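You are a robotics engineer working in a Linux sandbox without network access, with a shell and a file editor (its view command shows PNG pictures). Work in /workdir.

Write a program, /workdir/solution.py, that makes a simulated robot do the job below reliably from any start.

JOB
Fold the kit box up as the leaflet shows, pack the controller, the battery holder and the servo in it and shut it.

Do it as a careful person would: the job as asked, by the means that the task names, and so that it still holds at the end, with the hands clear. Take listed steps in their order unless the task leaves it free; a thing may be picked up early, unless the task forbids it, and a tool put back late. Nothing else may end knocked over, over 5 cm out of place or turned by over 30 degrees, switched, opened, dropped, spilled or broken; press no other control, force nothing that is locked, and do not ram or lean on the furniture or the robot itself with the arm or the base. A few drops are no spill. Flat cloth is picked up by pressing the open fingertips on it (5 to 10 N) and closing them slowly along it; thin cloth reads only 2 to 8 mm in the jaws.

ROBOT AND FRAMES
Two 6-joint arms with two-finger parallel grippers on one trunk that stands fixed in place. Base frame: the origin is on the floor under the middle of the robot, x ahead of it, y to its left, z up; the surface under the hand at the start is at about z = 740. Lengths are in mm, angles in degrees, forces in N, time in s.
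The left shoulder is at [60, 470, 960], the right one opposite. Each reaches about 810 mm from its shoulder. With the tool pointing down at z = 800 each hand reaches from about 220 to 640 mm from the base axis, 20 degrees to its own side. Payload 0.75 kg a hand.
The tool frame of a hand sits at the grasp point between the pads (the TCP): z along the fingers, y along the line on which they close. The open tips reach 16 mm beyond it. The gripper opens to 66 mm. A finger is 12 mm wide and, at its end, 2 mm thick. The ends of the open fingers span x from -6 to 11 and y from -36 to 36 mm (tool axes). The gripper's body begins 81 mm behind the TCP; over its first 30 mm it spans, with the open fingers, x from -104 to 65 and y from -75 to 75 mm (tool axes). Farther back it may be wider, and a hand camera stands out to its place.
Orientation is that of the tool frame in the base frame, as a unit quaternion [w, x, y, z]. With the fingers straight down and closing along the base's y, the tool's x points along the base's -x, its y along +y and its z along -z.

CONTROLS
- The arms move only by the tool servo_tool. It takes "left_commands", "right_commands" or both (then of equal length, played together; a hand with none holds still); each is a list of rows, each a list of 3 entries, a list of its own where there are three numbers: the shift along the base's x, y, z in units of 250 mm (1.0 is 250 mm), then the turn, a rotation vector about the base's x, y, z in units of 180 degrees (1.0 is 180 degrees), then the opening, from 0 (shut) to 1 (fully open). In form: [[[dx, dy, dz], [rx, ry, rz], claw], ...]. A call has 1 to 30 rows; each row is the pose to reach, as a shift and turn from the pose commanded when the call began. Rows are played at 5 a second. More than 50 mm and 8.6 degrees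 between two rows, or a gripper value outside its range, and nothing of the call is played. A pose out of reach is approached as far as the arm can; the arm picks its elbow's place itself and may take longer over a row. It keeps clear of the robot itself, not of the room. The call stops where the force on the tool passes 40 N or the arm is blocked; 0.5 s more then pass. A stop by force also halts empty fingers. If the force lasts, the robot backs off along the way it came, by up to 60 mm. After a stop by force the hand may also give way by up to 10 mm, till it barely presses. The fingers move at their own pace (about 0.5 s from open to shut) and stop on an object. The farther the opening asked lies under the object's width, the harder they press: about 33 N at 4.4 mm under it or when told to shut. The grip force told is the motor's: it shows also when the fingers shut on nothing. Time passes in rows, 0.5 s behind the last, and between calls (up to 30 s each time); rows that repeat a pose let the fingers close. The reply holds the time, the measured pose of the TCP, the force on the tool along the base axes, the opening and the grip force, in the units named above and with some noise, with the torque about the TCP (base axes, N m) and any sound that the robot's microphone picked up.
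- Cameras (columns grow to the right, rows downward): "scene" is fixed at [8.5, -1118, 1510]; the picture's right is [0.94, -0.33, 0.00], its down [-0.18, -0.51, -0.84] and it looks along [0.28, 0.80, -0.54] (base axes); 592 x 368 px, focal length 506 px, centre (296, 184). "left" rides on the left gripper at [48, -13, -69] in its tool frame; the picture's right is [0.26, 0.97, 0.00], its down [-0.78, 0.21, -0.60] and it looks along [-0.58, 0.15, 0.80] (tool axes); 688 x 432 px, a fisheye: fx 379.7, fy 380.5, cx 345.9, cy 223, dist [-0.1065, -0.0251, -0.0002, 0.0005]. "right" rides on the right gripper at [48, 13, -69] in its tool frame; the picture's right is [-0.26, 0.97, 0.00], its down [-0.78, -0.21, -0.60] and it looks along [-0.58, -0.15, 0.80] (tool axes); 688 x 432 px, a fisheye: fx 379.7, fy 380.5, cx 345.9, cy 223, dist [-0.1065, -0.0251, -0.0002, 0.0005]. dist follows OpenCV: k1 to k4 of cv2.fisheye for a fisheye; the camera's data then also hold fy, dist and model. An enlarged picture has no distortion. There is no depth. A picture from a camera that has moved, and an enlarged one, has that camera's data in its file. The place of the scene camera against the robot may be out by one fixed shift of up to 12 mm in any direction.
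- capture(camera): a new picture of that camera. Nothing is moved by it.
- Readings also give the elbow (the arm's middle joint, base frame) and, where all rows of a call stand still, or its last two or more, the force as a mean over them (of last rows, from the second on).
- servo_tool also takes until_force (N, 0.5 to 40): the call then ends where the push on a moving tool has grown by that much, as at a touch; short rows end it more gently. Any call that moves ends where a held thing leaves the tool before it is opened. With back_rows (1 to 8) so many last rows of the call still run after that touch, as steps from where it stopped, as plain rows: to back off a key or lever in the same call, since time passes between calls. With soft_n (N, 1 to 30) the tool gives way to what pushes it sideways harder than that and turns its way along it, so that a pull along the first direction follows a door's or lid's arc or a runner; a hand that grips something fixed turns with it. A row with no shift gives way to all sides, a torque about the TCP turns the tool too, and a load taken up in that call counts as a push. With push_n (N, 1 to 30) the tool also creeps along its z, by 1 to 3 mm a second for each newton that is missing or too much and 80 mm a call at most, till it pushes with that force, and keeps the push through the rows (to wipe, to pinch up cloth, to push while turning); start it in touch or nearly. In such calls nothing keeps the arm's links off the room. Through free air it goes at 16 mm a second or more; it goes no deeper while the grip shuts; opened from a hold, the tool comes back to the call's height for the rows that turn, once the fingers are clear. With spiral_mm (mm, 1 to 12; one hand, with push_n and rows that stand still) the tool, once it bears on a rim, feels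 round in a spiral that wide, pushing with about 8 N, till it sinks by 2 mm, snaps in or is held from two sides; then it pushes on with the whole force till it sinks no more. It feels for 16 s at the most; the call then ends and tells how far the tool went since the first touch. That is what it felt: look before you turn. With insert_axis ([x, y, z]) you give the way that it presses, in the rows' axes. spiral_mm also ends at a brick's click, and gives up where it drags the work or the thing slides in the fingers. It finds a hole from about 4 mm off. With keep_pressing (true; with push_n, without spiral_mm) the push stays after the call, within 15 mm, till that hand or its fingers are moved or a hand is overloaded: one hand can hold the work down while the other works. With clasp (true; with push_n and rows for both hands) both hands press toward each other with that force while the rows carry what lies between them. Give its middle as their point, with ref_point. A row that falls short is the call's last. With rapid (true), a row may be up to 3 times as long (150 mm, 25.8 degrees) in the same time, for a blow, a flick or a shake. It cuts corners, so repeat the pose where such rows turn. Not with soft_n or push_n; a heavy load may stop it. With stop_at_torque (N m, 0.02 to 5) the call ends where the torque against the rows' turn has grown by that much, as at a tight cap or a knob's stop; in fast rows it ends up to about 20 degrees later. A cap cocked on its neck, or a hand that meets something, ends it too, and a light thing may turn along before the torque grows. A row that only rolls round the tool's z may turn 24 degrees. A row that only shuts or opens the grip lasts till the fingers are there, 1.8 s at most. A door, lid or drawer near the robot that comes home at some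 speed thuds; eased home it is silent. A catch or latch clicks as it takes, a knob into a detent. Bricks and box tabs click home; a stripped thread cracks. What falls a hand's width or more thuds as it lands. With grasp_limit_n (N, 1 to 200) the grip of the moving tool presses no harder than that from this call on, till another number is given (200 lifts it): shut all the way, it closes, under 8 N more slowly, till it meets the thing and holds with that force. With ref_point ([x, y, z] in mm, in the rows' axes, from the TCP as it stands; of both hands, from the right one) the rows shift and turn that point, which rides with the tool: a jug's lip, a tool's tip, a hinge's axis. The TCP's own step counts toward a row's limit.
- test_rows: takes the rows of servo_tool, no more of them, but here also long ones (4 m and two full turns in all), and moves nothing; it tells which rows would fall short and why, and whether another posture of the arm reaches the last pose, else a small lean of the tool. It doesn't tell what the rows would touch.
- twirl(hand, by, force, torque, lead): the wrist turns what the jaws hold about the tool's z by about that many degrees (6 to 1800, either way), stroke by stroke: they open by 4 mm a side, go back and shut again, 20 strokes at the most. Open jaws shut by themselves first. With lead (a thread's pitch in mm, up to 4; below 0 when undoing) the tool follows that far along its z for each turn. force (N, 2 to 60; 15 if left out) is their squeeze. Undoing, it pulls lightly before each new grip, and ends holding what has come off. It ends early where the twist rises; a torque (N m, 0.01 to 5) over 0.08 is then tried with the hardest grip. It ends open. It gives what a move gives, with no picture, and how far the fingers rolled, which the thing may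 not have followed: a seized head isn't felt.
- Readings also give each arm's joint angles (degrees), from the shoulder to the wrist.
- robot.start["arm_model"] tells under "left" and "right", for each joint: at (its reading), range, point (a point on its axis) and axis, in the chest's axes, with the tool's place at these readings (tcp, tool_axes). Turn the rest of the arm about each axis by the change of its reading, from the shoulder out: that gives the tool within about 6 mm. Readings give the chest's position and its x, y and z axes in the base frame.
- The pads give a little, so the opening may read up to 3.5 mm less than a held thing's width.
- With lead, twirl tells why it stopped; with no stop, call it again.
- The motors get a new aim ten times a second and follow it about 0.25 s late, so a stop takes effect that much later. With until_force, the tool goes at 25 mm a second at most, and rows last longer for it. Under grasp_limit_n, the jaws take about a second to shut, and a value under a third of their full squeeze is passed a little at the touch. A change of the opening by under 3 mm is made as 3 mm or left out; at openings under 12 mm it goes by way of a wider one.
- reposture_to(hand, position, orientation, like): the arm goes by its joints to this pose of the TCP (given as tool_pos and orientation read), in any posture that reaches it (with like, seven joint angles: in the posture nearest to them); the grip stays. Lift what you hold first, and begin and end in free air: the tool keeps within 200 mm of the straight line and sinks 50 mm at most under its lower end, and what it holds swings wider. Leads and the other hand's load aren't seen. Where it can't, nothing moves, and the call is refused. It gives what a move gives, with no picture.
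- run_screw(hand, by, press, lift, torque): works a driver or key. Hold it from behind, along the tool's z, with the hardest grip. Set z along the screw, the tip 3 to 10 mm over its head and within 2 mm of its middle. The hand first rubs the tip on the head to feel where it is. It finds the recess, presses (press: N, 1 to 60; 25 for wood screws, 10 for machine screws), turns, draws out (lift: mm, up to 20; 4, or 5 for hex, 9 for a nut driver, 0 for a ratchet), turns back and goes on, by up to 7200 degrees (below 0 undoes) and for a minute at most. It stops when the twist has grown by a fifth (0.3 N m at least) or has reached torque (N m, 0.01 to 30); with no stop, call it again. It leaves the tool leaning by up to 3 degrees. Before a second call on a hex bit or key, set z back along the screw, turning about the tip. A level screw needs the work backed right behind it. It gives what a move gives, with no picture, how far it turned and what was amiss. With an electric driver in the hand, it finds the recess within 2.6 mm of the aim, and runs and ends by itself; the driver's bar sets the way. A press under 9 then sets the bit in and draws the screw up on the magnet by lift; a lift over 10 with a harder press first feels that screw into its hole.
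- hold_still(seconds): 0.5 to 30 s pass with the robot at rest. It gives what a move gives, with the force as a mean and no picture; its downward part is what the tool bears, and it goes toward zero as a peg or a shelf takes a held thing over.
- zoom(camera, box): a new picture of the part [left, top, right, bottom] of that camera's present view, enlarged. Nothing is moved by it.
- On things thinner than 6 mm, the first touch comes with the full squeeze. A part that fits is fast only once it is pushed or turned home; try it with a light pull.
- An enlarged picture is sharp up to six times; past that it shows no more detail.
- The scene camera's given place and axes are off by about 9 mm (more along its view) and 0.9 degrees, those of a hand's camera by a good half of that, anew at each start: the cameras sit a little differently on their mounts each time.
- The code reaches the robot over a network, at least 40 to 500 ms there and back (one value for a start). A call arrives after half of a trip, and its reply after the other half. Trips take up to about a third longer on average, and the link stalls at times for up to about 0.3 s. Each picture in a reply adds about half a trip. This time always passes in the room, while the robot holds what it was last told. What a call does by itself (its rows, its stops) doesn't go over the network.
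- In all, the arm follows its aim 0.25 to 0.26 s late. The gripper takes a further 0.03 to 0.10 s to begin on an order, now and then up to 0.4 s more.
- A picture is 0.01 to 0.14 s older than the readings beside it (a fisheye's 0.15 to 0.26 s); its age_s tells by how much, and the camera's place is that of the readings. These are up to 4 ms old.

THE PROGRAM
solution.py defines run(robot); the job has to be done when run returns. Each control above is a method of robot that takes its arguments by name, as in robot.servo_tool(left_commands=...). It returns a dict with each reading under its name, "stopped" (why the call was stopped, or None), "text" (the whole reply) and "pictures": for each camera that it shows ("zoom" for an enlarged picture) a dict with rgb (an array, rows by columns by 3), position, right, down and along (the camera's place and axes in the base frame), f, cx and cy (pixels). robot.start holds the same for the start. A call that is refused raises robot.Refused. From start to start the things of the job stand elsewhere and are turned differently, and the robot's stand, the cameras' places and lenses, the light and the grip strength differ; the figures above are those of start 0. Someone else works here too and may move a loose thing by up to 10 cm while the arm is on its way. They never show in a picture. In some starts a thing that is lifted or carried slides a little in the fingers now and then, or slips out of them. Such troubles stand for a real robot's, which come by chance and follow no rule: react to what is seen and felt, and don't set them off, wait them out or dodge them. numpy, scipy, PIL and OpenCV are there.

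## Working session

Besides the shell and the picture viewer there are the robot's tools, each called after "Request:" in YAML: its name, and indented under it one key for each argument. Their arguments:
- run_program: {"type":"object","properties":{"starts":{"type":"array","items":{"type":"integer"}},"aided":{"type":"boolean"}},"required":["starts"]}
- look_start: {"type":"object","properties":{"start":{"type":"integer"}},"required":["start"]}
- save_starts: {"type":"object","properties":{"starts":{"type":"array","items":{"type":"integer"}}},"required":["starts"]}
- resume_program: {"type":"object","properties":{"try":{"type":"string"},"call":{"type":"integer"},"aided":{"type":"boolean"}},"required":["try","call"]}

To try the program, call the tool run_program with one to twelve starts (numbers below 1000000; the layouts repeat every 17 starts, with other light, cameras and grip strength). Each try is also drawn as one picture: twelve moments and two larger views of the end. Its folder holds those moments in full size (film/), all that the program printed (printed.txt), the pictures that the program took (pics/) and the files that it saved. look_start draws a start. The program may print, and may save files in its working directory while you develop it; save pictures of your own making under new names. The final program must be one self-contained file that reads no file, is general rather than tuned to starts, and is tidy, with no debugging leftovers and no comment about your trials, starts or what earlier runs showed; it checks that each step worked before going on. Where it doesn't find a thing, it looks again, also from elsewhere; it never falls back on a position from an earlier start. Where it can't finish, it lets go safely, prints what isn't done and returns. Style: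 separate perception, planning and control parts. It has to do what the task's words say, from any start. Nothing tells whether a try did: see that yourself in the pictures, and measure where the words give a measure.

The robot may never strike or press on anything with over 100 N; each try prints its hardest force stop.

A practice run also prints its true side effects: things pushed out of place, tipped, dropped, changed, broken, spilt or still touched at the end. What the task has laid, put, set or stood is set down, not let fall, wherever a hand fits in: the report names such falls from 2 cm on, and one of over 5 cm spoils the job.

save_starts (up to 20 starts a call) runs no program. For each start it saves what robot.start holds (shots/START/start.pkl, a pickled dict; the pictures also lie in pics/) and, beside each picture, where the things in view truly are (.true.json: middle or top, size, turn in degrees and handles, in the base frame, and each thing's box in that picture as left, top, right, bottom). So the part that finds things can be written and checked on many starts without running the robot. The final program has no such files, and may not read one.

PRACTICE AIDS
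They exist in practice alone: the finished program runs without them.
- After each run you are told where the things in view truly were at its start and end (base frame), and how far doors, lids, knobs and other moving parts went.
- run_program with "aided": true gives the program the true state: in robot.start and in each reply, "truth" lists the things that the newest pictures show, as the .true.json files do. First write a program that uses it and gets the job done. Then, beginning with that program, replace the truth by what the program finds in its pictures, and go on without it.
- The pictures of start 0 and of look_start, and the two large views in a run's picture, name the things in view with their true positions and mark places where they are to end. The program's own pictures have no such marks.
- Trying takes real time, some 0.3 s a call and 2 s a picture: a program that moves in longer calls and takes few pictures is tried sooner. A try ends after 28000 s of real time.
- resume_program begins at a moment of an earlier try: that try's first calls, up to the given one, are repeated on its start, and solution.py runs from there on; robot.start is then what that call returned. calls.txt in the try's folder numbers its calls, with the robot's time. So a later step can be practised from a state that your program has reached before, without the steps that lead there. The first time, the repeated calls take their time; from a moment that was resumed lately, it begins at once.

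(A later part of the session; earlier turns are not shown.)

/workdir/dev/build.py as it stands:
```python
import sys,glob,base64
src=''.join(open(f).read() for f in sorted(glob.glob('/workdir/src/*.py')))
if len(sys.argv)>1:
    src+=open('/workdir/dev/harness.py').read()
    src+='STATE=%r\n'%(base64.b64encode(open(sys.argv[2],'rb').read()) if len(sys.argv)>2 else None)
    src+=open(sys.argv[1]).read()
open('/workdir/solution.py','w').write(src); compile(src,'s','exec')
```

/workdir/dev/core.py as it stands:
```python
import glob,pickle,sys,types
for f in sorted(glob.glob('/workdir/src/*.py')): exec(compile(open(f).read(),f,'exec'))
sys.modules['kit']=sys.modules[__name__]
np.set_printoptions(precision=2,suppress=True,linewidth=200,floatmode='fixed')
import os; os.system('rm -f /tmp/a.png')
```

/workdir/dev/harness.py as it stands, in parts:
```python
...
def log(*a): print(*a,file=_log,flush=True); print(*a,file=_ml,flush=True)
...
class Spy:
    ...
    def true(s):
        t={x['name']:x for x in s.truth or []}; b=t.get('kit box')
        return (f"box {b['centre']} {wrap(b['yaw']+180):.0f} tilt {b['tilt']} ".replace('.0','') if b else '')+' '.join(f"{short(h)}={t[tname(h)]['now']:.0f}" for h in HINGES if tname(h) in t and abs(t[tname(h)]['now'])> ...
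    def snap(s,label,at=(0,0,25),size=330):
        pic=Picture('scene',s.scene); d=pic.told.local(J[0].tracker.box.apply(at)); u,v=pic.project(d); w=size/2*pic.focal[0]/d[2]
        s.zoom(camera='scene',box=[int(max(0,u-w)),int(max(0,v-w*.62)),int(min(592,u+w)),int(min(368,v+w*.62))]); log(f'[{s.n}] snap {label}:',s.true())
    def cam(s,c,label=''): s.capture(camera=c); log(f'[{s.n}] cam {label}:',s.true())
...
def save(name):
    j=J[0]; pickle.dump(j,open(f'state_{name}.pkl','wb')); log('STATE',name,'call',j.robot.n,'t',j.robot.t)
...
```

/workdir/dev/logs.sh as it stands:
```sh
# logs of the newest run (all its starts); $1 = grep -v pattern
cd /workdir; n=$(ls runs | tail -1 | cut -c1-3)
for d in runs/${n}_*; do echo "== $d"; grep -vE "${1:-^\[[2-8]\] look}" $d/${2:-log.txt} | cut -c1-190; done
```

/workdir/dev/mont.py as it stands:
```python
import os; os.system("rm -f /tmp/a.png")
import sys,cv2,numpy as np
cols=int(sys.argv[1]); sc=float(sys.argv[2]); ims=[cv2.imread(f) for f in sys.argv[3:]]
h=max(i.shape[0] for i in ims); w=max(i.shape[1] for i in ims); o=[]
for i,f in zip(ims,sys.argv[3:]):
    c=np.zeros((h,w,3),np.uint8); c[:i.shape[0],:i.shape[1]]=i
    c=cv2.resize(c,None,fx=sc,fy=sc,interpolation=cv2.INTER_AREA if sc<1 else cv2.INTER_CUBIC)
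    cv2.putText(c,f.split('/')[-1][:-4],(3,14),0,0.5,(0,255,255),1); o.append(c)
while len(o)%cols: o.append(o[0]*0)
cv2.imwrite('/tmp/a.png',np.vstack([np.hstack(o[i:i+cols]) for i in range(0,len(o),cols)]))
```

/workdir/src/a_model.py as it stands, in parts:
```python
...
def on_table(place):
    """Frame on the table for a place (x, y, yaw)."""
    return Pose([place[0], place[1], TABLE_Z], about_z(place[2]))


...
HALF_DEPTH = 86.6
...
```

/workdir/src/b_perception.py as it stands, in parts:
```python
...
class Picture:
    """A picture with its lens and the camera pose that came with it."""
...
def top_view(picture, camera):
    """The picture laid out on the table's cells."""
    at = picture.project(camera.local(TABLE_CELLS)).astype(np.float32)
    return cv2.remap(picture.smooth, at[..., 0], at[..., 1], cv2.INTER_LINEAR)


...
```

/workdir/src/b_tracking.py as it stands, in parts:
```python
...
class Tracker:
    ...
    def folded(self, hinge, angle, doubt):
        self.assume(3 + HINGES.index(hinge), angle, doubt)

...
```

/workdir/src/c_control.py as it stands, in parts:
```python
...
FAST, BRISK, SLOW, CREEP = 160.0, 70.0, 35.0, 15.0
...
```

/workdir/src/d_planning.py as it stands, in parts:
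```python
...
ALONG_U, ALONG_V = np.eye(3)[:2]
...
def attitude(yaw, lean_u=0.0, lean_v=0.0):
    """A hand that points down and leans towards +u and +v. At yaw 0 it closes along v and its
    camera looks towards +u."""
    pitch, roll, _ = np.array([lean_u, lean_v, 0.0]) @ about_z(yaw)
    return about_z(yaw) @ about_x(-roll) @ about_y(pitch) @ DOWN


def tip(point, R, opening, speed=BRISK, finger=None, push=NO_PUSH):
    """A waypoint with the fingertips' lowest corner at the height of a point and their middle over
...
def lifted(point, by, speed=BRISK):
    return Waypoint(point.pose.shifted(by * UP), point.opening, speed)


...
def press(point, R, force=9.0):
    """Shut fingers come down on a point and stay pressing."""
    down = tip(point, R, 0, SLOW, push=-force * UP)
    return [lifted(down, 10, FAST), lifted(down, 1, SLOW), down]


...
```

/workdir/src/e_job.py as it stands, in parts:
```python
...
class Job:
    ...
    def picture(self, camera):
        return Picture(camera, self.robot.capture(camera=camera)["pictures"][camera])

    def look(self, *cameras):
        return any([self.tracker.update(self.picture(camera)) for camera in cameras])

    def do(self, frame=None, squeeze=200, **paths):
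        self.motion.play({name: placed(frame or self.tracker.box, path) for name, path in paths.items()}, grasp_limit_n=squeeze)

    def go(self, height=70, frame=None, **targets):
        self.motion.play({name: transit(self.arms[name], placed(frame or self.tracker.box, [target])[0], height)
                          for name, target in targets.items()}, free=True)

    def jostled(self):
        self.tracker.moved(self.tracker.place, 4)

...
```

```bash
cd /workdir && sh dev/logs.sh xxx moves.txt
```

```text
== runs/039_start14
  !! 72 stopped in row 17 (left hand): the held thing left the tool; the commanded pose is now the measured one []
  72 t198 l  [ 1 75 31] e [1.3 0.8 5.4] F [ 6 -8  4] w28.1 6N
box [404, -63, 741] -5 tilt 0 front=90 top=98 inner=36 back=8 fs=90 ffe=91 fbe=91 ns=90 nfe=91 nbe=90
  !! 73 stopped in row 6 (left hand): the held thing left the tool; the commanded pose is now the measured one []
  73 t200 l  [ 3 75 21] e [2.9 0.4 5.1] F [  7 -11   2] w27.0 2N
[74] cam : box [404, -63, 741] -5 tilt 0 front=90 top=98 inner=51 back=8 fs=90 ffe=90 fbe=91 ns=90 nfe=90 nbe=90
STATE rolled call 74 t 199.8
  !! 75 stopped in row 2 (left hand): the held thing left the tool; the commanded pose is now the measured one []
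  75 t202 l  [ 4 78 21] e [3.8 1.1 6.9] F [  7 -11   2] w20.4 25N
66 box [405, -63, 741] -5 tilt 0 front=90 top=96 inner=62 back=8 fs=90 ffe=90 fbe=91 ns=90 nfe=90 nbe=90 20.4 25.3
  76 t203 l  [ 4 78 21] e [ 3.8 -0.6  6.9] F [ 13 -17   0] w20.5 13N
70 box [405, -63, 741] -5 tilt 0 front=89 top=97 inner=63 back=8 fs=90 ffe=90 fbe=91 ns=90 nfe=90 nbe=90 20.5 13.2
  77 t204 l  [ 4 79 21] e [ 3.6 -2.1  7.1] F [ 15 -20   0] w19.0 27N
74 box [405, -64, 741] -5 tilt 0 front=89 top=92 inner=69 back=8 fs=90 ffe=90 fbe=91 ns=90 nfe=90 nbe=90 19.0 27.3
  78 t205 l  [ 4 79 21] e [ 3.6 -3.8  7.1] F [ 15 -21  -1] w18.6 26N
78 box [405, -64, 741] -5 tilt 0 front=89 top=90 inner=72 back=8 fs=90 ffe=90 fbe=91 ns=90 nfe=90 nbe=90 18.6 26.0
  79 t206 l  [ 3 80 21] e [ 3.5 -5.2  7.1] F [ 13 -18  -3] w18.1 24N
82 box [405, -63, 741] -5 tilt 0 front=89 top=88 inner=75 back=8 fs=90 ffe=90 fbe=91 ns=90 nfe=90 nbe=90 18.1 24.5
[80] snap in: box [405, -63, 741] -5 tilt 0 front=89 top=88 inner=75 back=8 fs=90 ffe=90 fbe=91 ns=90 nfe=90 nbe=90
  81 t208 l  [-1 75 12] e [-0.9 -2.8 -1.4] F [-11  13   4] w45.2 1N
[82] cam : box [405, -63, 741] -5 tilt 0 front=88 top=85 inner=60 back=8 lid=-2 fs=90 ffe=90 fbe=91 ns=90 nfe=90 nbe=90
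[83] snap in: box [405, -63, 741] -5 tilt 0 front=88 top=85 inner=60 back=8 lid=-2 fs=90 ffe=90 fbe=91 ns=90 nfe=90 nbe=90
STATE clicked call 83 t 207.7
```

```bash
cd /workdir/dev; python3 mont.py 2 1.1 ../runs/039_start14/c080_zoom.jpg ../runs/039_start14/c082_left.jpg ../runs/039_start14/c083_zoom.jpg
```

```text
(no output)
```

View /tmp/a.png

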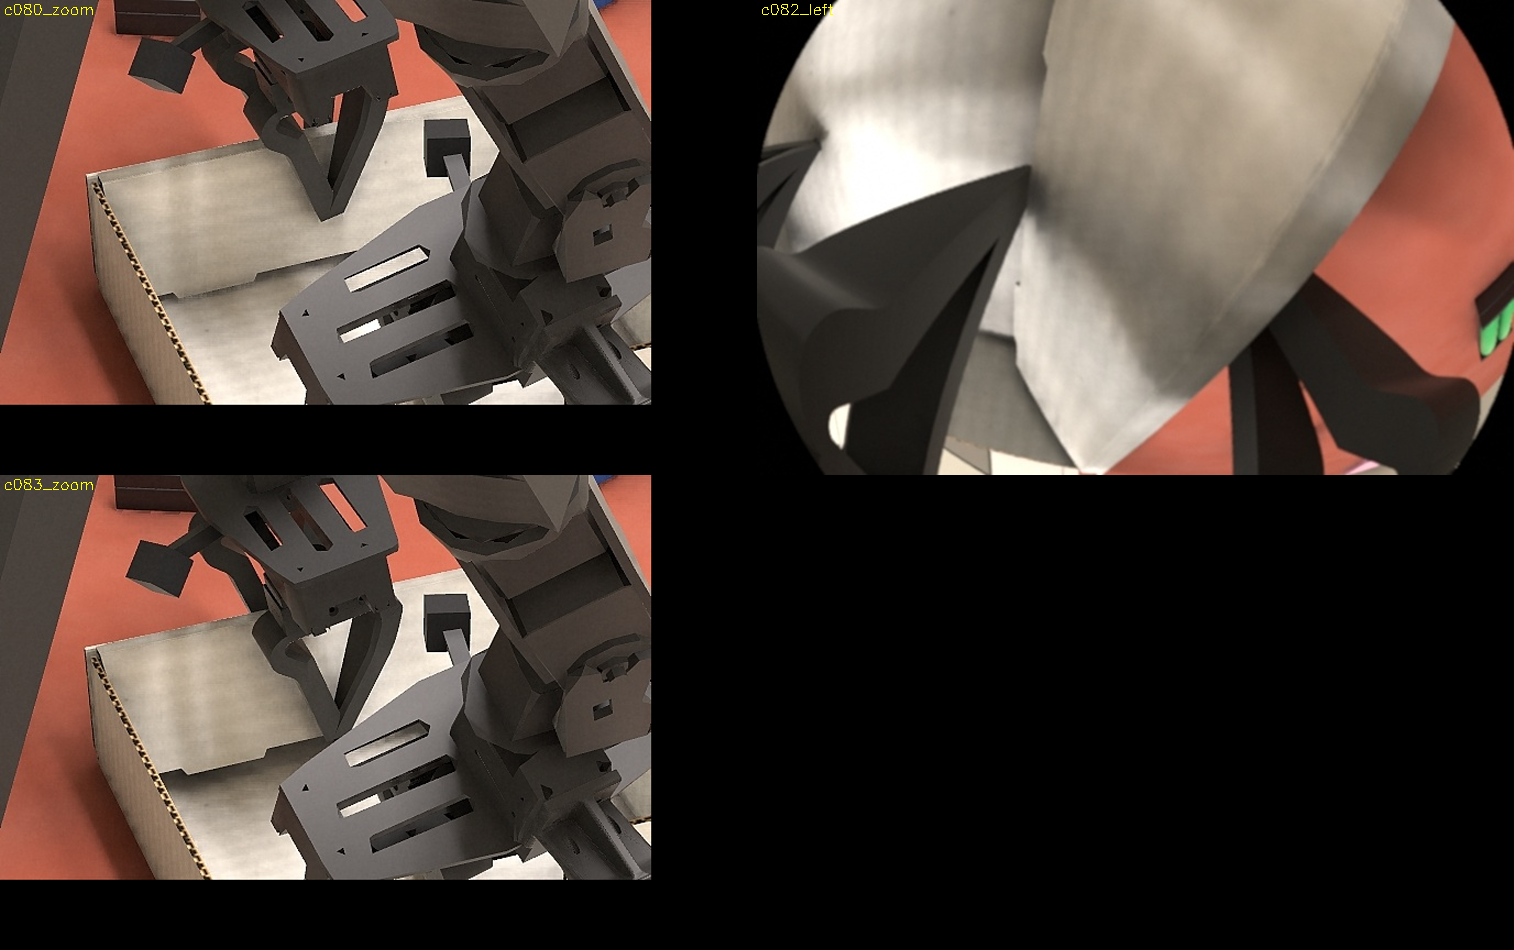

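```bash
cd /workdir && cat > dev/exp.py <<'E'
def exp(j,r):
    R=attitude(0,-10,0)
    def at(inner,z,outer=HALF_DEPTH+1.5): return tip((0,inner,z),R,outer-inner,SLOW,-ALONG_V)
    j.do(left=[at(58,10),at(64,7),at(64,7)]); log(r.true(),j.arms['left'].width, r.lastr['left_finger_force'])
    for v,z in ((78,7),(82,7),(86,12),(90,18)):
        j.do(left=[tip((0,v,z),R,0,SLOW)]*3); log(v,r.true(),j.arms['left'].width, r.lastr['left_finger_force']); log(r.lastr['text'][-300:])
    r.snap('in',(0,80,35),260)
    j.do(left=[at(55,13,100)]*3); r.cam('left'); r.snap('in',(0,80,35),260); save('clicked')
E
python3 dev/build.py dev/exp.py runs/039_start14/state_clicked.pkl
```

```text
(no output)
```

Request:
resume_program:
  try: "039_start14"
  call: 83
  aided: true

```text
start 14: the program ran to its end; ended at 217 s after 9 calls; force stops 0; side effects: kit box front is still touched; kit box inner is still touched; picture: runs/040_start14/film.png
truly, at the start (base frame, mm): kit box middle [388.0, -5.0, 741.0], turned 162.0 degrees; controller middle [630.0, 164.0, 750.0], turned 20.0 degrees; kit box inside top [388.0, -7.0, 743.0], turned 162.0 degrees; battery holder middle [434.0, 233.0, 750.0], turned -120.0 degrees; servo middle [321.0, 323.0, 750.0], turned 115.0 degrees; kit box back wall middle [354.0, -112.0, 741.0], turned to -0.0 degrees (shut 90.0, open 0.0); kit box right side middle [277.0, 31.0, 741.0], turned to 0.0 degrees (shut 90.0, open 0.0); kit box right back ear middle [243.0, -76.0, 741.0], turned to 0.0 degrees (shut 90.0, open 0.0); kit box front wall middle [422.0, 102.0, 741.0], turned to -0.0 degrees (shut 90.0, open 0.0); kit box left side middle [500.0, -41.0, 741.0], turned to 0.0 degrees (shut 90.0, open 0.0); kit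 box left back ear middle [466.0, -147.0, 741.0], turned to 0.0 degrees (shut 90.0, open 0.0); kit box right front ear middle [311.0, 138.0, 741.0], turned to -0.0 degrees (shut 90.0, open 0.0); kit box wall top middle [431.0, 130.0, 741.0], turned to -0.0 degrees (shut 90.0, open 0.0); kit box lid middle [321.0, -214.0, 741.0], turned to 0.0 degrees (shut 90.0, open 0.0); kit box inner wall middle [440.0, 157.0, 741.0], turned to -0.0 degrees (shut 90.0, open 0.0); kit box left front ear middle [534.0, 67.0, 741.0], turned to -0.0 degrees (shut 90.0, open 0.0)
truly, at the end (base frame, mm): kit box middle [403.0, -54.0, 741.0], turned 175.0 degrees; controller middle [630.0, 164.0, 750.0], turned 20.0 degrees; kit box inside top [403.0, -56.0, 743.0], turned 175.0 degrees; battery holder middle [434.0, 233.0, 750.0], turned -120.0 degrees; kit box inner wall middle [410.0, 12.0, 784.0], turned to 67.4 degrees (shut 90.0, open 0.0); kit box front wall middle [412.0, 36.0, 767.0], turned to 81.3 degrees (shut 90.0, open 0.0); kit box wall top middle [412.0, 37.0, 794.0], turned to 59.9 degrees (shut 90.0, open 0.0); kit box right front ear middle [350.0, 35.0, 767.0], turned to 89.1 degrees (shut 90.0, open 0.0); kit box back wall middle [393.0, -166.0, 745.0], turned to 8.6 degrees (shut 90.0, open 0.0); kit box left back ear middle [458.0, -143.0, 767.0], turned to 90.5 degrees (shut 90.0, open 0.0); kit box right back ear middle [333.0, -131.0, 767.0], turned to 89.7 degrees (shut 90.0, open 0.0); kit box left side middle [495.0, -63.0, 767.0], turned to 89.5 degrees (shut 90.0, open 0.0); kit box right side middle [312.0, -45.0, 767.0], turned to 90.2 degrees (shut 90.0, open 0.0); kit box lid middle [383.0, -271.0, 759.0], turned to -1.7 degrees (shut 90.0, open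 0.0); kit box left lid wing middle [489.0, -285.0, 759.0], turned to 0.1 degrees (shut 90.0, open 0.0); kit box right lid wing middle [276.0, -264.0, 759.0], turned to 0.3 degrees (shut 90.0, open 0.0)
truly, parts that move: kit box back wall turns from 90 (shut) to 0 (open) degrees: -0 at the start, -0 to 9 on the way, 8.6 at the end; kit box right side turns from 90 (shut) to 0 (open) degrees: 0 at the start, 0 to 90.2 on the way, 90.2 at the end; kit box right back ear turns from 90 (shut) to 0 (open) degrees: 0 at the start, 0 to 90 on the way, 89.7 at the end; kit box front wall turns from 90 (shut) to 0 (open) degrees: -0 at the start, -0 to 90.5 on the way, 81.3 at the end; kit box left side turns from 90 (shut) to 0 (open) degrees: 0 at the start, 0 to 90.4 on the way, 89.5 at the end; kit box left back ear turns from 90 (shut) to 0 (open) degrees: 0 at the start, 0 to 90.8 on the way, 90.5 at the end; kit box right front ear turns from 90 (shut) to 0 (open) degrees: -0 at the start, -0 to 91.2 on the way, 89.1 at the end; kit box wall top turns from 90 (shut) to 0 (open) degrees: -0 at the start, -0 to 98.1 on the way, 59.9 at the end
```

```bash
cd /workdir && sh dev/logs.sh '^(right|left|chest)' moves.txt
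```

```text
== runs/040_start14
  84 t210 l  [ 0 74 10] e [-0.1 -1.7  2.6] F [ 13 -19  -2] w23.2 3N
box [405, -66, 741] -5 tilt 0 front=89 top=90 inner=72 back=8 lid=-2 fs=90 ffe=90 fbe=91 ns=90 nfe=90 nbe=90 23.2 2.9
  85 t211 l  [ 1 78 11] e [ 1.2 -0.3  2.8] F [  9 -13   0] w8.3 30N
78 box [405, -70, 742] -5 tilt 0 front=90 top=70 inner=110 back=9 fs=90 ffe=90 fbe=90 ns=90 nfe=90 nbe=90 8.3 30.3
per_width: 0.0
  86 t212 l  [ 1 79 11] e [ 0.6 -3.2  2.8] F [ 14 -22   0] w8.2 30N
82 box [405, -69, 742] -5 tilt 0 front=90 top=70 inner=110 back=9 fs=90 ffe=90 fbe=90 ns=90 nfe=90 nbe=90 8.2 30.3
th: 0.0
  87 t214 l  [ 0 84 11] e [-0.5 -2.5 -1.9] F [ 10 -17  -3] w8.2 30N
86 box [404, -64, 742] -5 tilt 0 front=90 top=71 inner=109 back=9 fs=90 ffe=90 fbe=90 ns=90 nfe=90 nbe=90 8.2 30.4
per_width: 0.0
  88 t215 l  [-4 88 12] e [-3.5 -2.4 -6.7] F [ 15 -24  -5] w8.2 30N
90 box [402, -60, 742] -5 tilt 0 front=90 top=71 inner=109 back=9 fs=90 ffe=90 fbe=90 ns=90 nfe=90 nbe=90 8.2 30.2
per_width: 0.0
[89] snap in: box [402, -60, 742] -5 tilt 0 front=90 top=71 inner=109 back=9 fs=90 ffe=90 fbe=90 ns=90 nfe=90 nbe=90
  90 t217 l  [-1 79 12] e [-0.9  1.9 -1.8] F [-14  21   4] w45.4 0N
[91] cam : box [403, -54, 741] -5 tilt 0 front=81 top=60 inner=67 back=9 lid=-2 fs=90 ffe=89 fbe=90 ns=90 nfe=89 nbe=90
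[92] snap in: box [403, -54, 741] -5 tilt 0 front=81 top=60 inner=67 back=9 lid=-2 fs=90 ffe=89 fbe=90 ns=90 nfe=89 nbe=90
STATE clicked call 92 t 216.7
```

```bash
cd /workdir && cat > dev/exp.py <<'E'
def exp(j,r):
    R=attitude(0,-10,0)
    def at(inner,z,outer=HALF_DEPTH+1.5): return tip((0,inner,z),R,outer-inner,SLOW,-ALONG_V)
    def st(l): log(l,r.true(),j.arms['left'].width, r.lastr['left_finger_force'])
    j.do(left=[at(58,12),at(64,11),at(72,11)]+[tip((0,83,11),R,0,SLOW)]*3); st('shut')
    for sq,z in ((12,11),(7,11),(5,11),(5,4),(3,4)):
        j.do(left=[tip((0,83,z),R,0,SLOW,push=(0,0,-8*(z<8)))]*3,squeeze=sq); st(sq)
    r.snap('in',(0,80,35),260)
    j.do(left=[tip((0,83,8),R,40,SLOW)]*3); r.cam('left'); r.snap('in',(0,80,35),260); save('clicked')
E
python3 dev/build.py dev/exp.py runs/039_start14/state_clicked.pkl
```

```text
(no output)
```

Request:
resume_program:
  try: "039_start14"
  call: 83
  aided: true

```text
start 14: the program ran to its end; ended at 218 s after 8 calls; force stops 1, the hardest at 40 N; side effects: kit box is still touched; picture: runs/041_start14/film.png
truly, at the start (base frame, mm): kit box middle [388.0, -5.0, 741.0], turned 162.0 degrees; controller middle [630.0, 164.0, 750.0], turned 20.0 degrees; kit box inside top [388.0, -7.0, 743.0], turned 162.0 degrees; battery holder middle [434.0, 233.0, 750.0], turned -120.0 degrees; servo middle [321.0, 323.0, 750.0], turned 115.0 degrees; kit box back wall middle [354.0, -112.0, 741.0], turned to -0.0 degrees (shut 90.0, open 0.0); kit box right side middle [277.0, 31.0, 741.0], turned to 0.0 degrees (shut 90.0, open 0.0); kit box right back ear middle [243.0, -76.0, 741.0], turned to 0.0 degrees (shut 90.0, open 0.0); kit box front wall middle [422.0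, 102.0, 741.0], turned to -0.0 degrees (shut 90.0, open 0.0); kit box left side middle [500.0, -41.0, 741.0], turned to 0.0 degrees (shut 90.0, open 0.0); kit box left back ear middle [466.0, -147.0, 741.0], turned to 0.0 degrees (shut 90.0, open 0.0); kit box right front ear middle [311.0, 138.0, 741.0], turned to -0.0 degrees (shut 90.0, open 0.0); kit box wall top middle [431.0, 130.0, 741.0], turned to -0.0 degrees (shut 90.0, open 0.0); kit box lid middle [321.0, -214.0, 741.0], turned to 0.0 degrees (shut 90.0, open 0.0); kit box inner wall middle [440.0, 157.0, 741.0], turned to -0.0 degrees (shut 90.0, open 0.0); kit box left front ear middle [534.0, 67.0, 741.0], turned to -0.0 degrees (shut 90.0, open 0.0)
truly, at the end (base frame, mm): kit box middle [405.0, -65.0, 741.0], turned 175.0 degrees; controller middle [630.0, 164.0, 750.0], turned 20.0 degrees; kit box inside top [405.0, -66.0, 743.0], turned 175.0 degrees; battery holder middle [434.0, 233.0, 750.0], turned -120.0 degrees; kit box front wall middle [412.0, 22.0, 767.0], turned to 89.5 degrees (shut 90.0, open 0.0); kit box inner wall middle [412.0, 15.0, 768.0], turned to 98.4 degrees (shut 90.0, open 0.0); kit box wall top middle [412.0, 19.0, 793.0], turned to 80.6 degrees (shut 90.0, open 0.0); kit box right front ear middle [350.0, 24.0, 767.0], turned to 89.6 degrees (shut 90.0, open 0.0); kit box left front ear middle [474.0, 13.0, 767.0], turned to 89.6 degrees (shut 90.0, open 0.0); kit box back wall middle [396.0, -176.0, 745.0], turned to 8.6 degrees (shut 90.0, open 0.0); kit box left back ear middle [461.0, -153.0, 767.0], turned to 90.4 degrees (shut 90.0, open 0.0); kit box right back ear middle [336.0, -143.0, 767.0], turned to 89.6 degrees (shut 90.0, open 0.0); kit box left side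 middle [496.0, -72.0, 767.0], turned to 89.8 degrees (shut 90.0, open 0.0); kit box right side middle [314.0, -57.0, 767.0], turned to 90.2 degrees (shut 90.0, open 0.0); kit box lid middle [387.0, -282.0, 759.0], turned to -1.7 degrees (shut 90.0, open 0.0); kit box left lid wing middle [493.0, -294.0, 759.0], turned to 0.1 degrees (shut 90.0, open 0.0)
truly, parts that move: kit box back wall turns from 90 (shut) to 0 (open) degrees: -0 at the start, -0 to 8.7 on the way, 8.6 at the end; kit box right side turns from 90 (shut) to 0 (open) degrees: 0 at the start, 0 to 90.2 on the way, 90.2 at the end; kit box right back ear turns from 90 (shut) to 0 (open) degrees: 0 at the start, 0 to 89.9 on the way, 89.6 at the end; kit box front wall turns from 90 (shut) to 0 (open) degrees: -0 at the start, -0 to 90 on the way, 89.5 at the end; kit box left side turns from 90 (shut) to 0 (open) degrees: 0 at the start, 0 to 90.2 on the way, 89.8 at the end; kit box left back ear turns from 90 (shut) to 0 (open) degrees: 0 at the start, 0 to 90.8 on the way, 90.4 at the end; kit box right front ear turns from 90 (shut) to 0 (open) degrees: -0 at the start, -0 to 89.6 on the way, 89.6 at the end; kit box wall top turns from 90 (shut) to 0 (open) degrees: -0 at the start, -0 to 84.8 on the way, 80.6 at the end
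```

```bash
cd /workdir && sh dev/logs.sh '^(right|left|chest)' moves.txt
```

```text
== runs/041_start14
  84 t210 l  [-1 81 12] e [-1.  -2.   0.2] F [ 13 -19  -5] w8.2 28N
shut box [404, -66, 742] -5 tilt 0 front=90 top=71 inner=109 back=9 fs=90 fbe=91 ns=90 nbe=90 8.2 28.5
  85 t212 l  [ 0 82 12] e [-0.4 -1.   0. ] F [ 5 -8 -4] w8.6 14N
12 box [405, -66, 742] -5 tilt 0 front=90 top=71 inner=109 back=9 fs=90 fbe=91 ns=90 nbe=90 8.6 13.9
  86 t213 l  [ 0 82 12] e [-0.5 -0.7 -0.1] F [ 13 -18  -4] w8.9 8N
7 box [405, -65, 741] -5 tilt 0 front=90 top=71 inner=109 back=9 fs=90 fbe=91 ns=90 nbe=90 8.9 7.5
  87 t214 l  [ 0 83 12] e [-0.4 -0.4  0.2] F [ 12 -16  -4] w8.9 7N
5 box [405, -65, 741] -5 tilt 0 front=90 top=71 inner=109 back=9 fs=90 fbe=91 ns=90 nbe=90 8.9 7.1
  !! 88  ['heard: click, click']
  88 t216 l  [-2 85  2] e [-2.   1.8 -2.5] F [-9 10 18] w9.1 6N
5 box [405, -63, 741] -5 tilt 0 front=90 top=81 inner=100 back=8 lid=-2 fs=90 fbe=90 ns=90 nbe=90 9.1 6.3
  89 t217 l  [-2 85  2] e [-1.8  1.8 -2.5] F [  5 -10  19] w9.1 4N
3 box [405, -63, 741] -5 tilt 0 front=90 top=81 inner=100 back=8 lid=-2 fs=90 fbe=90 ns=90 nbe=90 9.1 3.5
[90] snap in: box [405, -63, 741] -5 tilt 0 front=90 top=81 inner=100 back=8 lid=-2 fs=90 fbe=90 ns=90 nbe=90
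  !! 91 stopped in row 2 (left hand): the force on the tool passed its limit at 40 N (the readings are from after the  []
  91 t218 l  [ 1 89  3] e [0. 0. 0.] F [ 7 -8  0] w28.8 0N
do:1070 _p:1253 play:848 carry_on:863 Stopped('stopped in row 2 (left hand): the force on the tool passed its limit at 40 N (the readings are from after the stop); the commanded pose is now 
```

```bash
cd /workdir
cd dev && cat > t.py <<'E'
from core import *
import json,glob
ims=[]
for n in range(17):
    S=pickle.load(open(f'/workdir/shots/{n}/start.pkl','rb')); p=Picture('scene',S['pictures']['scene'])
    v=top_view(p,p.told).astype(np.uint8)[:, :, ::-1]
    v=cv2.resize(v,None,fx=1.4,fy=1.4,interpolation=cv2.INTER_CUBIC).copy()
    def px(x,y): return (int((y+760)/4*1.4),int((x-60)/4*1.4))
    cv2.rectangle(v,px(250,-405),px(550,155),(0,255,255),1); cv2.rectangle(v,px(300,155),px(500,270),(0,255,0),1)
    v=v[::-1,::-1].copy()[20:,:460]
    cv2.putText(v,str(n),(3,14),0,0.5,(0,255,255),1); ims.append(v)
ims+=[ims[0]*0]*3
cv2.imwrite('/tmp/a.png',np.vstack([np.hstack(ims[i:i+4]) for i in range(0,20,4)]))
for n in range(17):
    T=json.load(open(glob.glob(f'/workdir/shots/{n}/pics/*scene.true.json')[0]))['things']
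    print(n,[(t['name'][:4],*map(int,t['centre'][:2]),int(t['yaw'])) for t in T if not t['name'].startswith('kit box ')])
print([t for t in T if not t['name'].startswith('kit box ') or 'inside' in t['name']])
E
python3 t.py
```

```text
0 [('kit ', 347, -101, -146), ('cont', 559, 183, -108), ('batt', 430, 149, 51), ('serv', 293, 199, 78)]
1 [('kit ', 337, -179, 155), ('cont', 532, 182, 60), ('batt', 333, 274, -169), ('serv', 388, 103, 131)]
2 [('kit ', 347, 2, 149), ('cont', 461, 247, -81), ('batt', 335, 374, 77), ('serv', 294, 249, -82)]
3 [('kit ', 393, -185, 153), ('cont', 292, 254, -154), ('batt', 555, 142, 69), ('serv', 345, 71, 154)]
4 [('kit ', 364, -172, -146), ('cont', 549, 128, 94), ('batt', 304, 231, -88), ('serv', 428, 54, -2)]
5 [('kit ', 400, -238, 151), ('cont', 506, -9, -158), ('batt', 338, 175, -144), ('serv', 453, 95, -124)]
6 [('kit ', 341, -151, 161), ('cont', 565, 149, 47), ('batt', 375, 138, 76), ('serv', 282, 304, 141)]
7 [('kit ', 351, -104, 157), ('cont', 344, 179, 138), ('batt', 517, 268, -95), ('serv', 356, 290, -73)]
8 [('kit ', 362, -173, 147), ('cont', 447, 92, 21), ('batt', 294, 80, -84), ('serv', 460, 180, -112)]
9 [('kit ', 403, -67, 149), ('cont', 574, 138, -57), ('batt', 306, 254, 123), ('serv', 540, 282, 123)]
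10 [('kit ', 354, 13, 163), ('cont', 519, 284, -27), ('batt', 499, 377, 14), ('serv', 282, 243, -48)]
11 [('kit ', 368, -283, 158), ('cont', 323, 152, -121), ('batt', 471, 68, 7), ('serv', 306, -27, -60)]
12 [('kit ', 299, -87, 175), ('cont', 420, 188, -179), ('batt', 296, 191, 136), ('serv', 334, 306, 135)]
13 [('kit ', 450, -150, -172), ('cont', 568, 126, -56), ('batt', 332, 142, 161), ('serv', 419, 123, 102)]
14 [('kit ', 388, -5, 162), ('cont', 630, 164, 20), ('batt', 434, 233, -120), ('serv', 321, 323, 115)]
15 [('kit ', 326, -215, -152), ('cont', 482, 69, -122), ('batt', 319, 242, -173), ('serv', 372, 62, -17), ('leaf', 685, -209, -79)]
16 [('kit ', 343, -264, 162), ('cont', 502, -17, -128), ('batt', 334, 173, 164), ('serv', 388, 7, -43)]
[{'name': 'kit box', 'centre': [343.0, -264.0, 741.0], 'size': [183.0, 173.0, 3.0], 'yaw': 162.0, 'tilt': 0, 'foot_top_z': [740.0, 743.0], 'box': [230, 142, 329, 200]}, {'name': 'controller', 'centre': [502.0, -17.0, 750.0], 'size': [74.0, 50.0, 20.0], 'yaw': -128.0, 'tilt': 0, 'foot_top_z': [740.0, 760.0], 'box': [167, 219, 212, 256]}, {'name': 'kit box inside', 'top': [342.0, -265.0, 743.0], 'size': [156.0, 136.0], 'yaw': 162.0}, {'name': 'battery holder', 'centre': [334.0, 173.0, 750.0], 'size': [76.0, 40.0, 20.0], 'yaw': 164.0, 'tilt': 0, 'foot_top_z': [740.0, 760.0], 'box': [236, 305, 289, 344]}, {'name': 'servo', 'centre': [388.0, 7.0, 750.0], 'size': [54.0, 45.0, 20.0], 'yaw': -43.0, 'tilt': 0, 'foot_top_z': [740.0, 760.0], 'box': [233, 234, 261, 262]}]
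```

View /tmp/a.png

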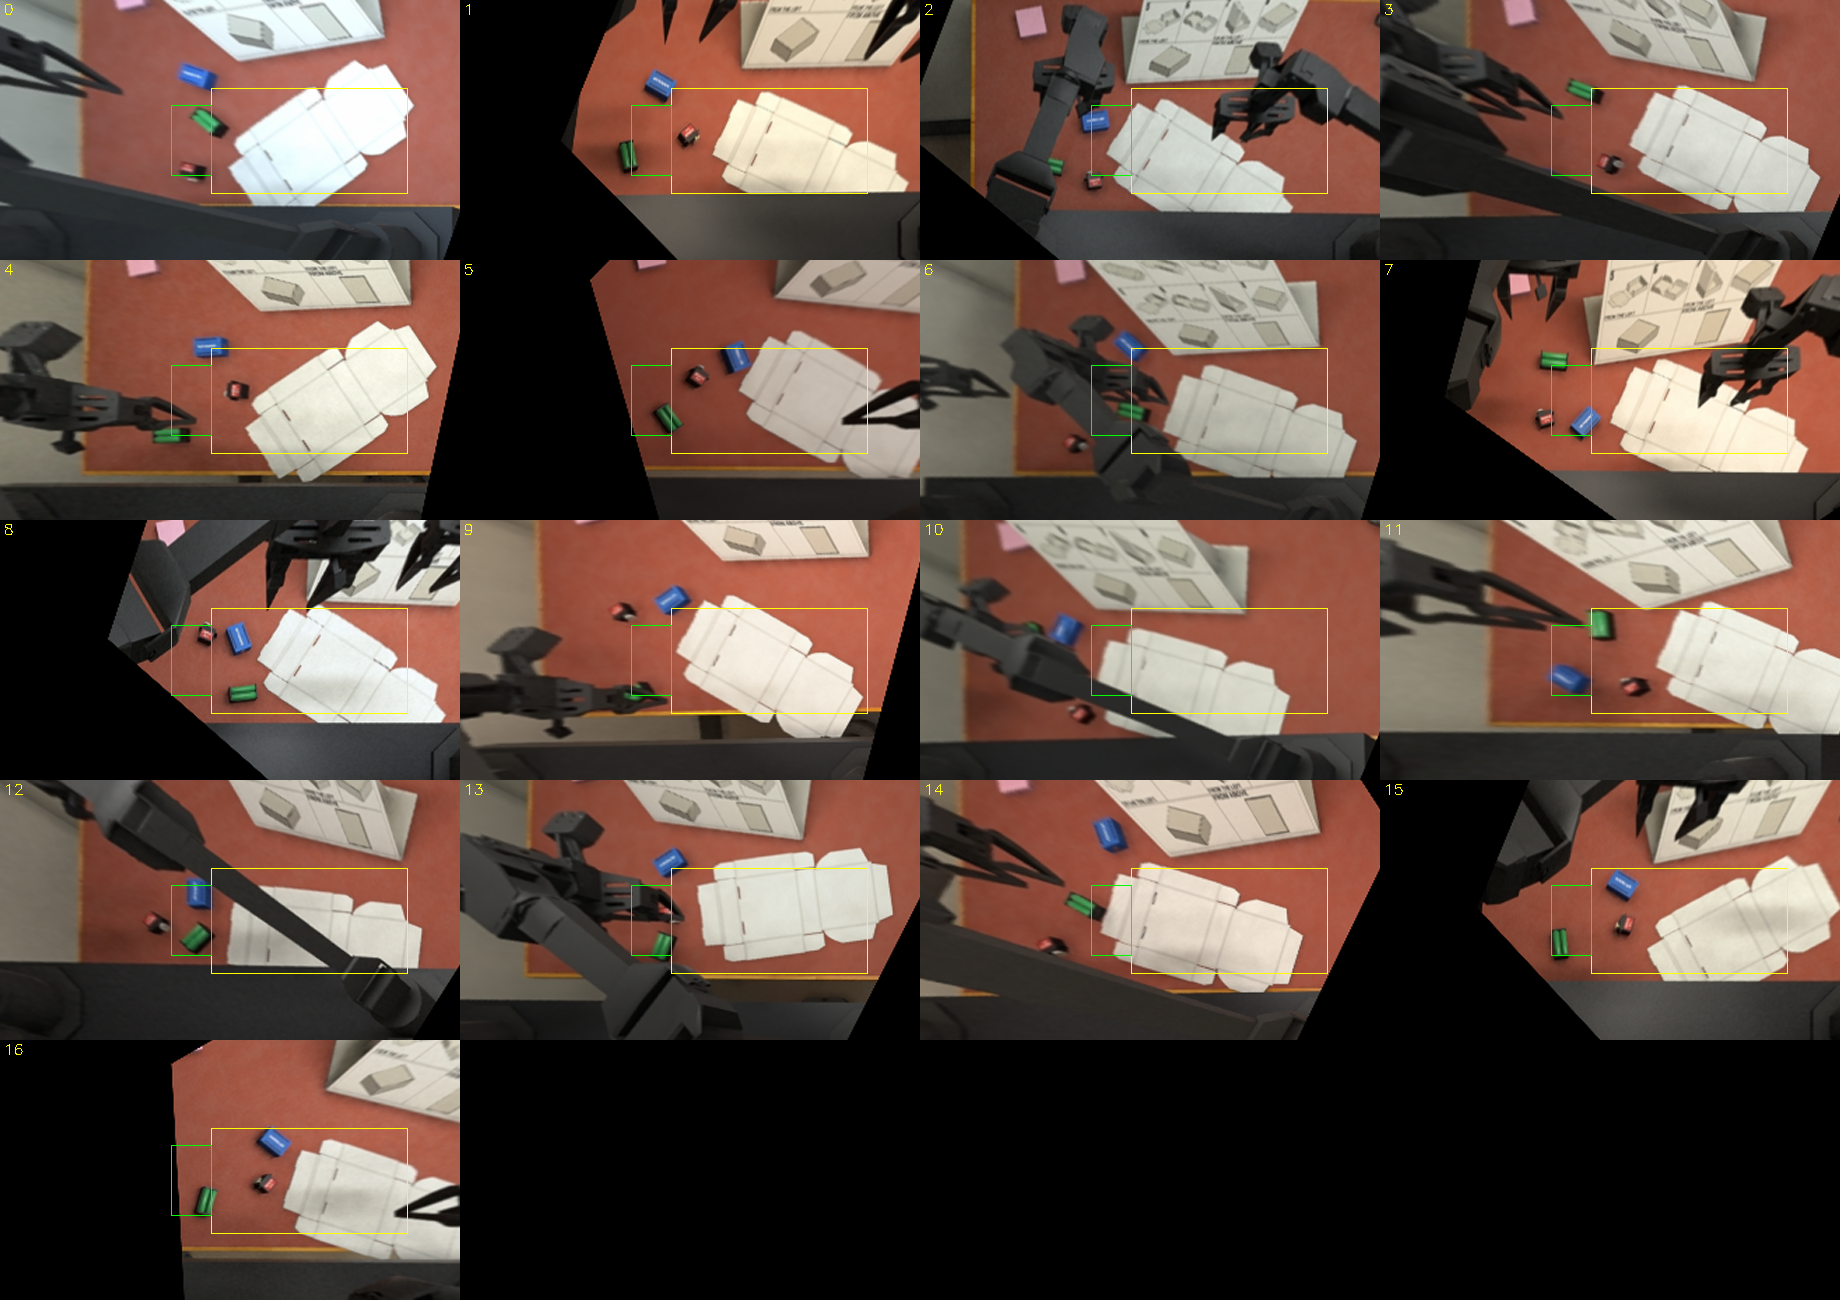

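```bash
cd /workdir && cat > dev/exp.py <<'E'
def exp(j,r):
    R=attitude(0,-10,0)
    def at(inner,z,outer=HALF_DEPTH+1.5): return tip((0,inner,z),R,outer-inner,SLOW,-ALONG_V)
    def st(l): log(l,r.true(),j.arms['left'].width, r.lastr['left_finger_force'])
    shut=tip((0,83,12),R,0,SLOW)
    j.do(left=[at(58,12),at(64,12),at(72,12)]+[shut]*3); st('shut')
    j.do(right=[tip((0,-30,40),attitude(-80,0,-30),0)])
    j.do(left=[shut]*3+[tip((0,83,7),R,0,CREEP,push=(0,0,-7))]*3+[lifted(shut,-3)],squeeze=5); st('down')
    j.do(left=[tip((0,83,10),R,30,SLOW)]*2+[tip((0,83,75),R,30)],squeeze=5); st('open')
    for h,a in (('front',90),('top',82),('inner',98),('far side',90),('near side',90),('far front ear',90),('near front ear',90)): j.tracker.folded(h,a,1)
    j.jostled()
    j.go(left=tip((0,60,90),attitude(90,0,15),66),right=tip((-20,-160,90),attitude(-80,0,0),66)); j.look('left','right')
    p=press((0,83,54),attitude(0,-10,0),14)
    j.go(0,left=p[0]); j.do(left=p); st('press'); j.do(left=[lifted(p[0],30)]); st('after')
    T=on_table((0,0,0))
    save('tray')
    for pt,a in (((590,175,90),(-28,25,-12)),((410,240,90),(-30,0,0)),((300,330,90),(-30,0,0)),((330,340,60),(-110,0,0))):
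        j.go(0,T,left=tip(pt,attitude(*a),66)); r.cam('left')
E
python3 dev/build.py dev/exp.py runs/039_start14/state_clicked.pkl
```

```text
(no output)
```

Request:
resume_program:
  try: "039_start14"
  call: 83
  aided: true

```text
start 14: the program ran to its end; ended at 225 s after 10 calls; force stops 0; side effects: none; picture: runs/042_start14/film.png
truly, at the start (base frame, mm): kit box middle [388.0, -5.0, 741.0], turned 162.0 degrees; controller middle [630.0, 164.0, 750.0], turned 20.0 degrees; kit box inside top [388.0, -7.0, 743.0], turned 162.0 degrees; battery holder middle [434.0, 233.0, 750.0], turned -120.0 degrees; servo middle [321.0, 323.0, 750.0], turned 115.0 degrees; kit box back wall middle [354.0, -112.0, 741.0], turned to -0.0 degrees (shut 90.0, open 0.0); kit box right side middle [277.0, 31.0, 741.0], turned to 0.0 degrees (shut 90.0, open 0.0); kit box right back ear middle [243.0, -76.0, 741.0], turned to 0.0 degrees (shut 90.0, open 0.0); kit box front wall middle [422.0, 102.0, 741.0], turned to -0.0 degrees (shut 90.0, open 0.0); kit box left side middle [500.0, -41.0, 741.0], turned to 0.0 degrees (shut 90.0, open 0.0); kit box left back ear middle [466.0, -147.0, 741.0], turned to 0.0 degrees (shut 90.0, open 0.0); kit box right front ear middle [311.0, 138.0, 741.0], turned to -0.0 degrees (shut 90.0, open 0.0); kit box wall top middle [431.0, 130.0, 741.0], turned to -0.0 degrees (shut 90.0, open 0.0); kit box lid middle [321.0, -214.0, 741.0], turned to 0.0 degrees (shut 90.0, open 0.0); kit box inner wall middle [440.0, 157.0, 741.0], turned to -0.0 degrees (shut 90.0, open 0.0); kit box left front ear middle [534.0, 67.0, 741.0], turned to -0.0 degrees (shut 90.0, open 0.0)
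truly, at the end (base frame, mm): kit box middle [403.0, -60.0, 741.0], turned 176.0 degrees; controller middle [630.0, 164.0, 750.0], turned 20.0 degrees; kit box inside top [403.0, -62.0, 743.0], turned 176.0 degrees; battery holder middle [434.0, 233.0, 750.0], turned -120.0 degrees; servo middle [321.0, 323.0, 750.0], turned 115.0 degrees; kit box wall top middle [409.0, 23.0, 792.0], turned to 91.4 degrees (shut 90.0, open 0.0); kit box inner wall middle [409.0, 19.0, 767.0], turned to 87.8 degrees (shut 90.0, open 0.0); kit box front wall middle [409.0, 26.0, 767.0], turned to 89.4 degrees (shut 90.0, open 0.0); kit box lid middle [386.0, -278.0, 757.0], turned to -1.8 degrees (shut 90.0, open 0.0); kit box back wall middle [394.0, -172.0, 745.0], turned to 8.0 degrees (shut 90.0, open 0.0); kit box right back ear middle [334.0, -139.0, 767.0], turned to 89.7 degrees (shut 90.0, open 0.0); kit box right lid wing middle [279.0, -273.0, 758.0], turned to 0.3 degrees (shut 90.0, open 0.0); kit box left back ear middle [459.0, -148.0, 767.0], turned to 90.5 degrees (shut 90.0, open 0.0); kit box right side middle [312.0, -53.0, 767.0], turned to 90.2 degrees (shut 90.0, open 0.0); kit box left side middle [494.0, -68.0, 767.0], turned to 89.9 degrees (shut 90.0, open 0.0); kit box left lid wing middle [492.0, -290.0, 758.0], turned to 0.1 degrees (shut 90.0, open 0.0)
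truly, parts that move: kit box back wall turns from 90 (shut) to 0 (open) degrees: -0 at the start, -0 to 8.7 on the way, 8 at the end; kit box right side turns from 90 (shut) to 0 (open) degrees: 0 at the start, 0 to 90.2 on the way, 90.2 at the end; kit box right back ear turns from 90 (shut) to 0 (open) degrees: 0 at the start, 0 to 89.9 on the way, 89.7 at the end; kit box front wall turns from 90 (shut) to 0 (open) degrees: -0 at the start, -0 to 90.1 on the way, 89.4 at the end; kit box left side turns from 90 (shut) to 0 (open) degrees: 0 at the start, 0 to 90.2 on the way, 89.9 at the end; kit box left back ear turns from 90 (shut) to 0 (open) degrees: 0 at the start, 0 to 90.8 on the way, 90.5 at the end; kit box right front ear turns from 90 (shut) to 0 (open) degrees: -0 at the start, -0 to -0 on the way, -0 at the end; kit box wall top turns from 90 (shut) to 0 (open) degrees: -0 at the start, -0 to 91.4 on the way, 91.4 at the end
```

```bash
cd /workdir && sh dev/logs.sh 'cam' moves.txt; cd dev; python3 mont.py 2 1 $(ls ../runs/042_start14/c*.jpg)
```

```text
== runs/042_start14
  84 t210 l  [-1 82 12] e [-0.8 -1.2 -0.7] F [ 15 -21  -5] w8.2 30N
shut box [404, -66, 742] -5 tilt 0 front=90 top=71 inner=109 back=9 lid=-2 fs=90 fbe=91 ns=90 nbe=90 8.2 29.6
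  85 t211 r  [ -2 -31  37] e [-2.1 -0.9 -5.3] F [-2 -2 -8] w0.0 25N
  !! 86  ['heard: click, click']
  86 t214 l  [-4 86  3] e [-3.9  2.9 -7. ] F [-2  1 -7] w9.2 5N
down box [403, -62, 741] -5 tilt 0 front=90 top=82 inner=98 back=9 lid=-2 fs=90 fbe=90 ns=90 nbe=90 9.2 5.4
  87 t216 l  [-1 84 69] e [-1.   1.1 -6.7] F [-2  3 -8] w30.1 0N
open box [403, -61, 741] -5 tilt 0 front=90 top=82 inner=97 back=9 lid=-2 fs=90 fbe=90 ns=90 nbe=90 30.1 0.0
  88 t218 l~ [-1 62 86] e [-1.   1.7 -5.4] F [ 18 -20  -2] w65.9 0N
  88 t218 r~ [ -21 -163   89] e [-0.8 -2.6 -1.1] F [12  9 -6] w65.8 0N
[89] look l ok 60 0.98 [401.7 -57.9  -4.2] T403,-61,-5 fbe=75?/90
[90] look r ok 96 0.98 [400.3 -56.9  -4.1] T403,-61,-5 fbe=75?/90
  91 t222 l~ [ 0 82 66] e [-0.  -0.8  1. ] F [ 13 -17  -3] w25.9 0N
  92 t224 l  [-2 82 54] e [-1.9 -0.7 -1.3] F [ 11 -14  23] w0.0 25N
press box [403, -61, 741] -5 tilt 0 front=90 top=90 inner=89 back=9 lid=-2 fs=90 fbe=90 ns=90 nbe=90 0.0 25.3
  93 t225 l  [-2 83 92] e [-1.5  0.1 -2.9] F [-4  3 -8] w0.0 25N
after box [403, -60, 741] -4 tilt 0 front=89 top=91 inner=88 back=8 lid=-2 fs=90 fbe=90 ns=90 nbe=90 0.0 24.8
STATE tray call 93 t 224.8
  93 t225 l~ [-2 83 92] e [-1.5  0.1 -2.9] F [-4  3 -8] w0.0 25N
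go:1073 _p:1253 play:840 Failed('the left arm cannot reach')
```

View /tmp/a.png

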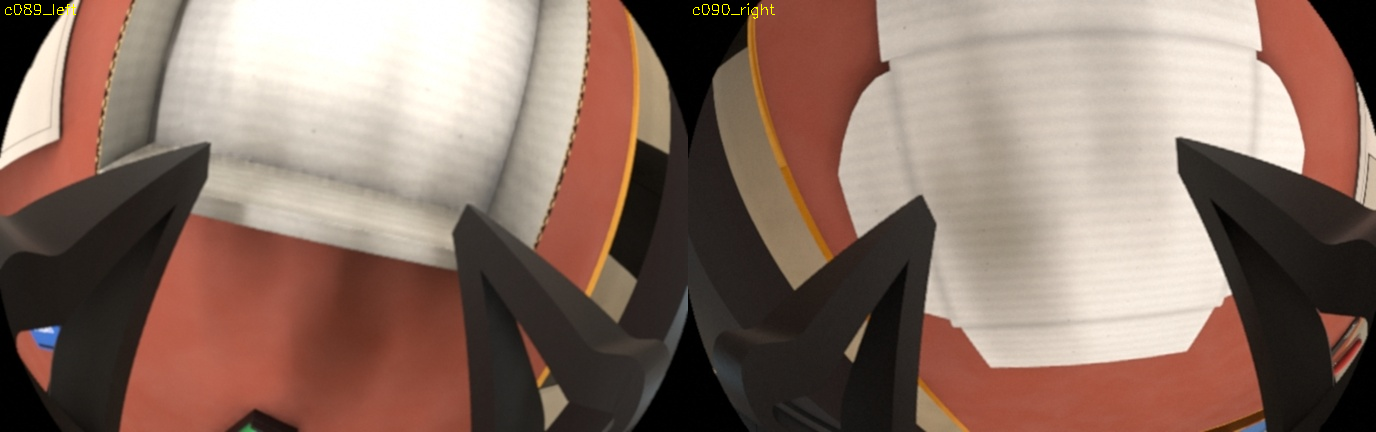

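```bash
cd /workdir && cat > dev/exp.py <<'E'
def exp(j,r):
    T=on_table((0,0,0))
    for pt,a in (((400,230,150),(-30,0,0)),((600,175,70),(-28,-22,12)),((420,240,60),(-30,0,0)),((310,330,60),(-30,0,0)),((325,335,50),(-110,0,0)),((325,325,40),(25,0,0))):
        j.go(0,T,left=tip(pt,attitude(*a),66)); r.cam('left')
E
python3 dev/build.py dev/exp.py runs/042_start14/state_tray.pkl
```

```text
(no output)
```

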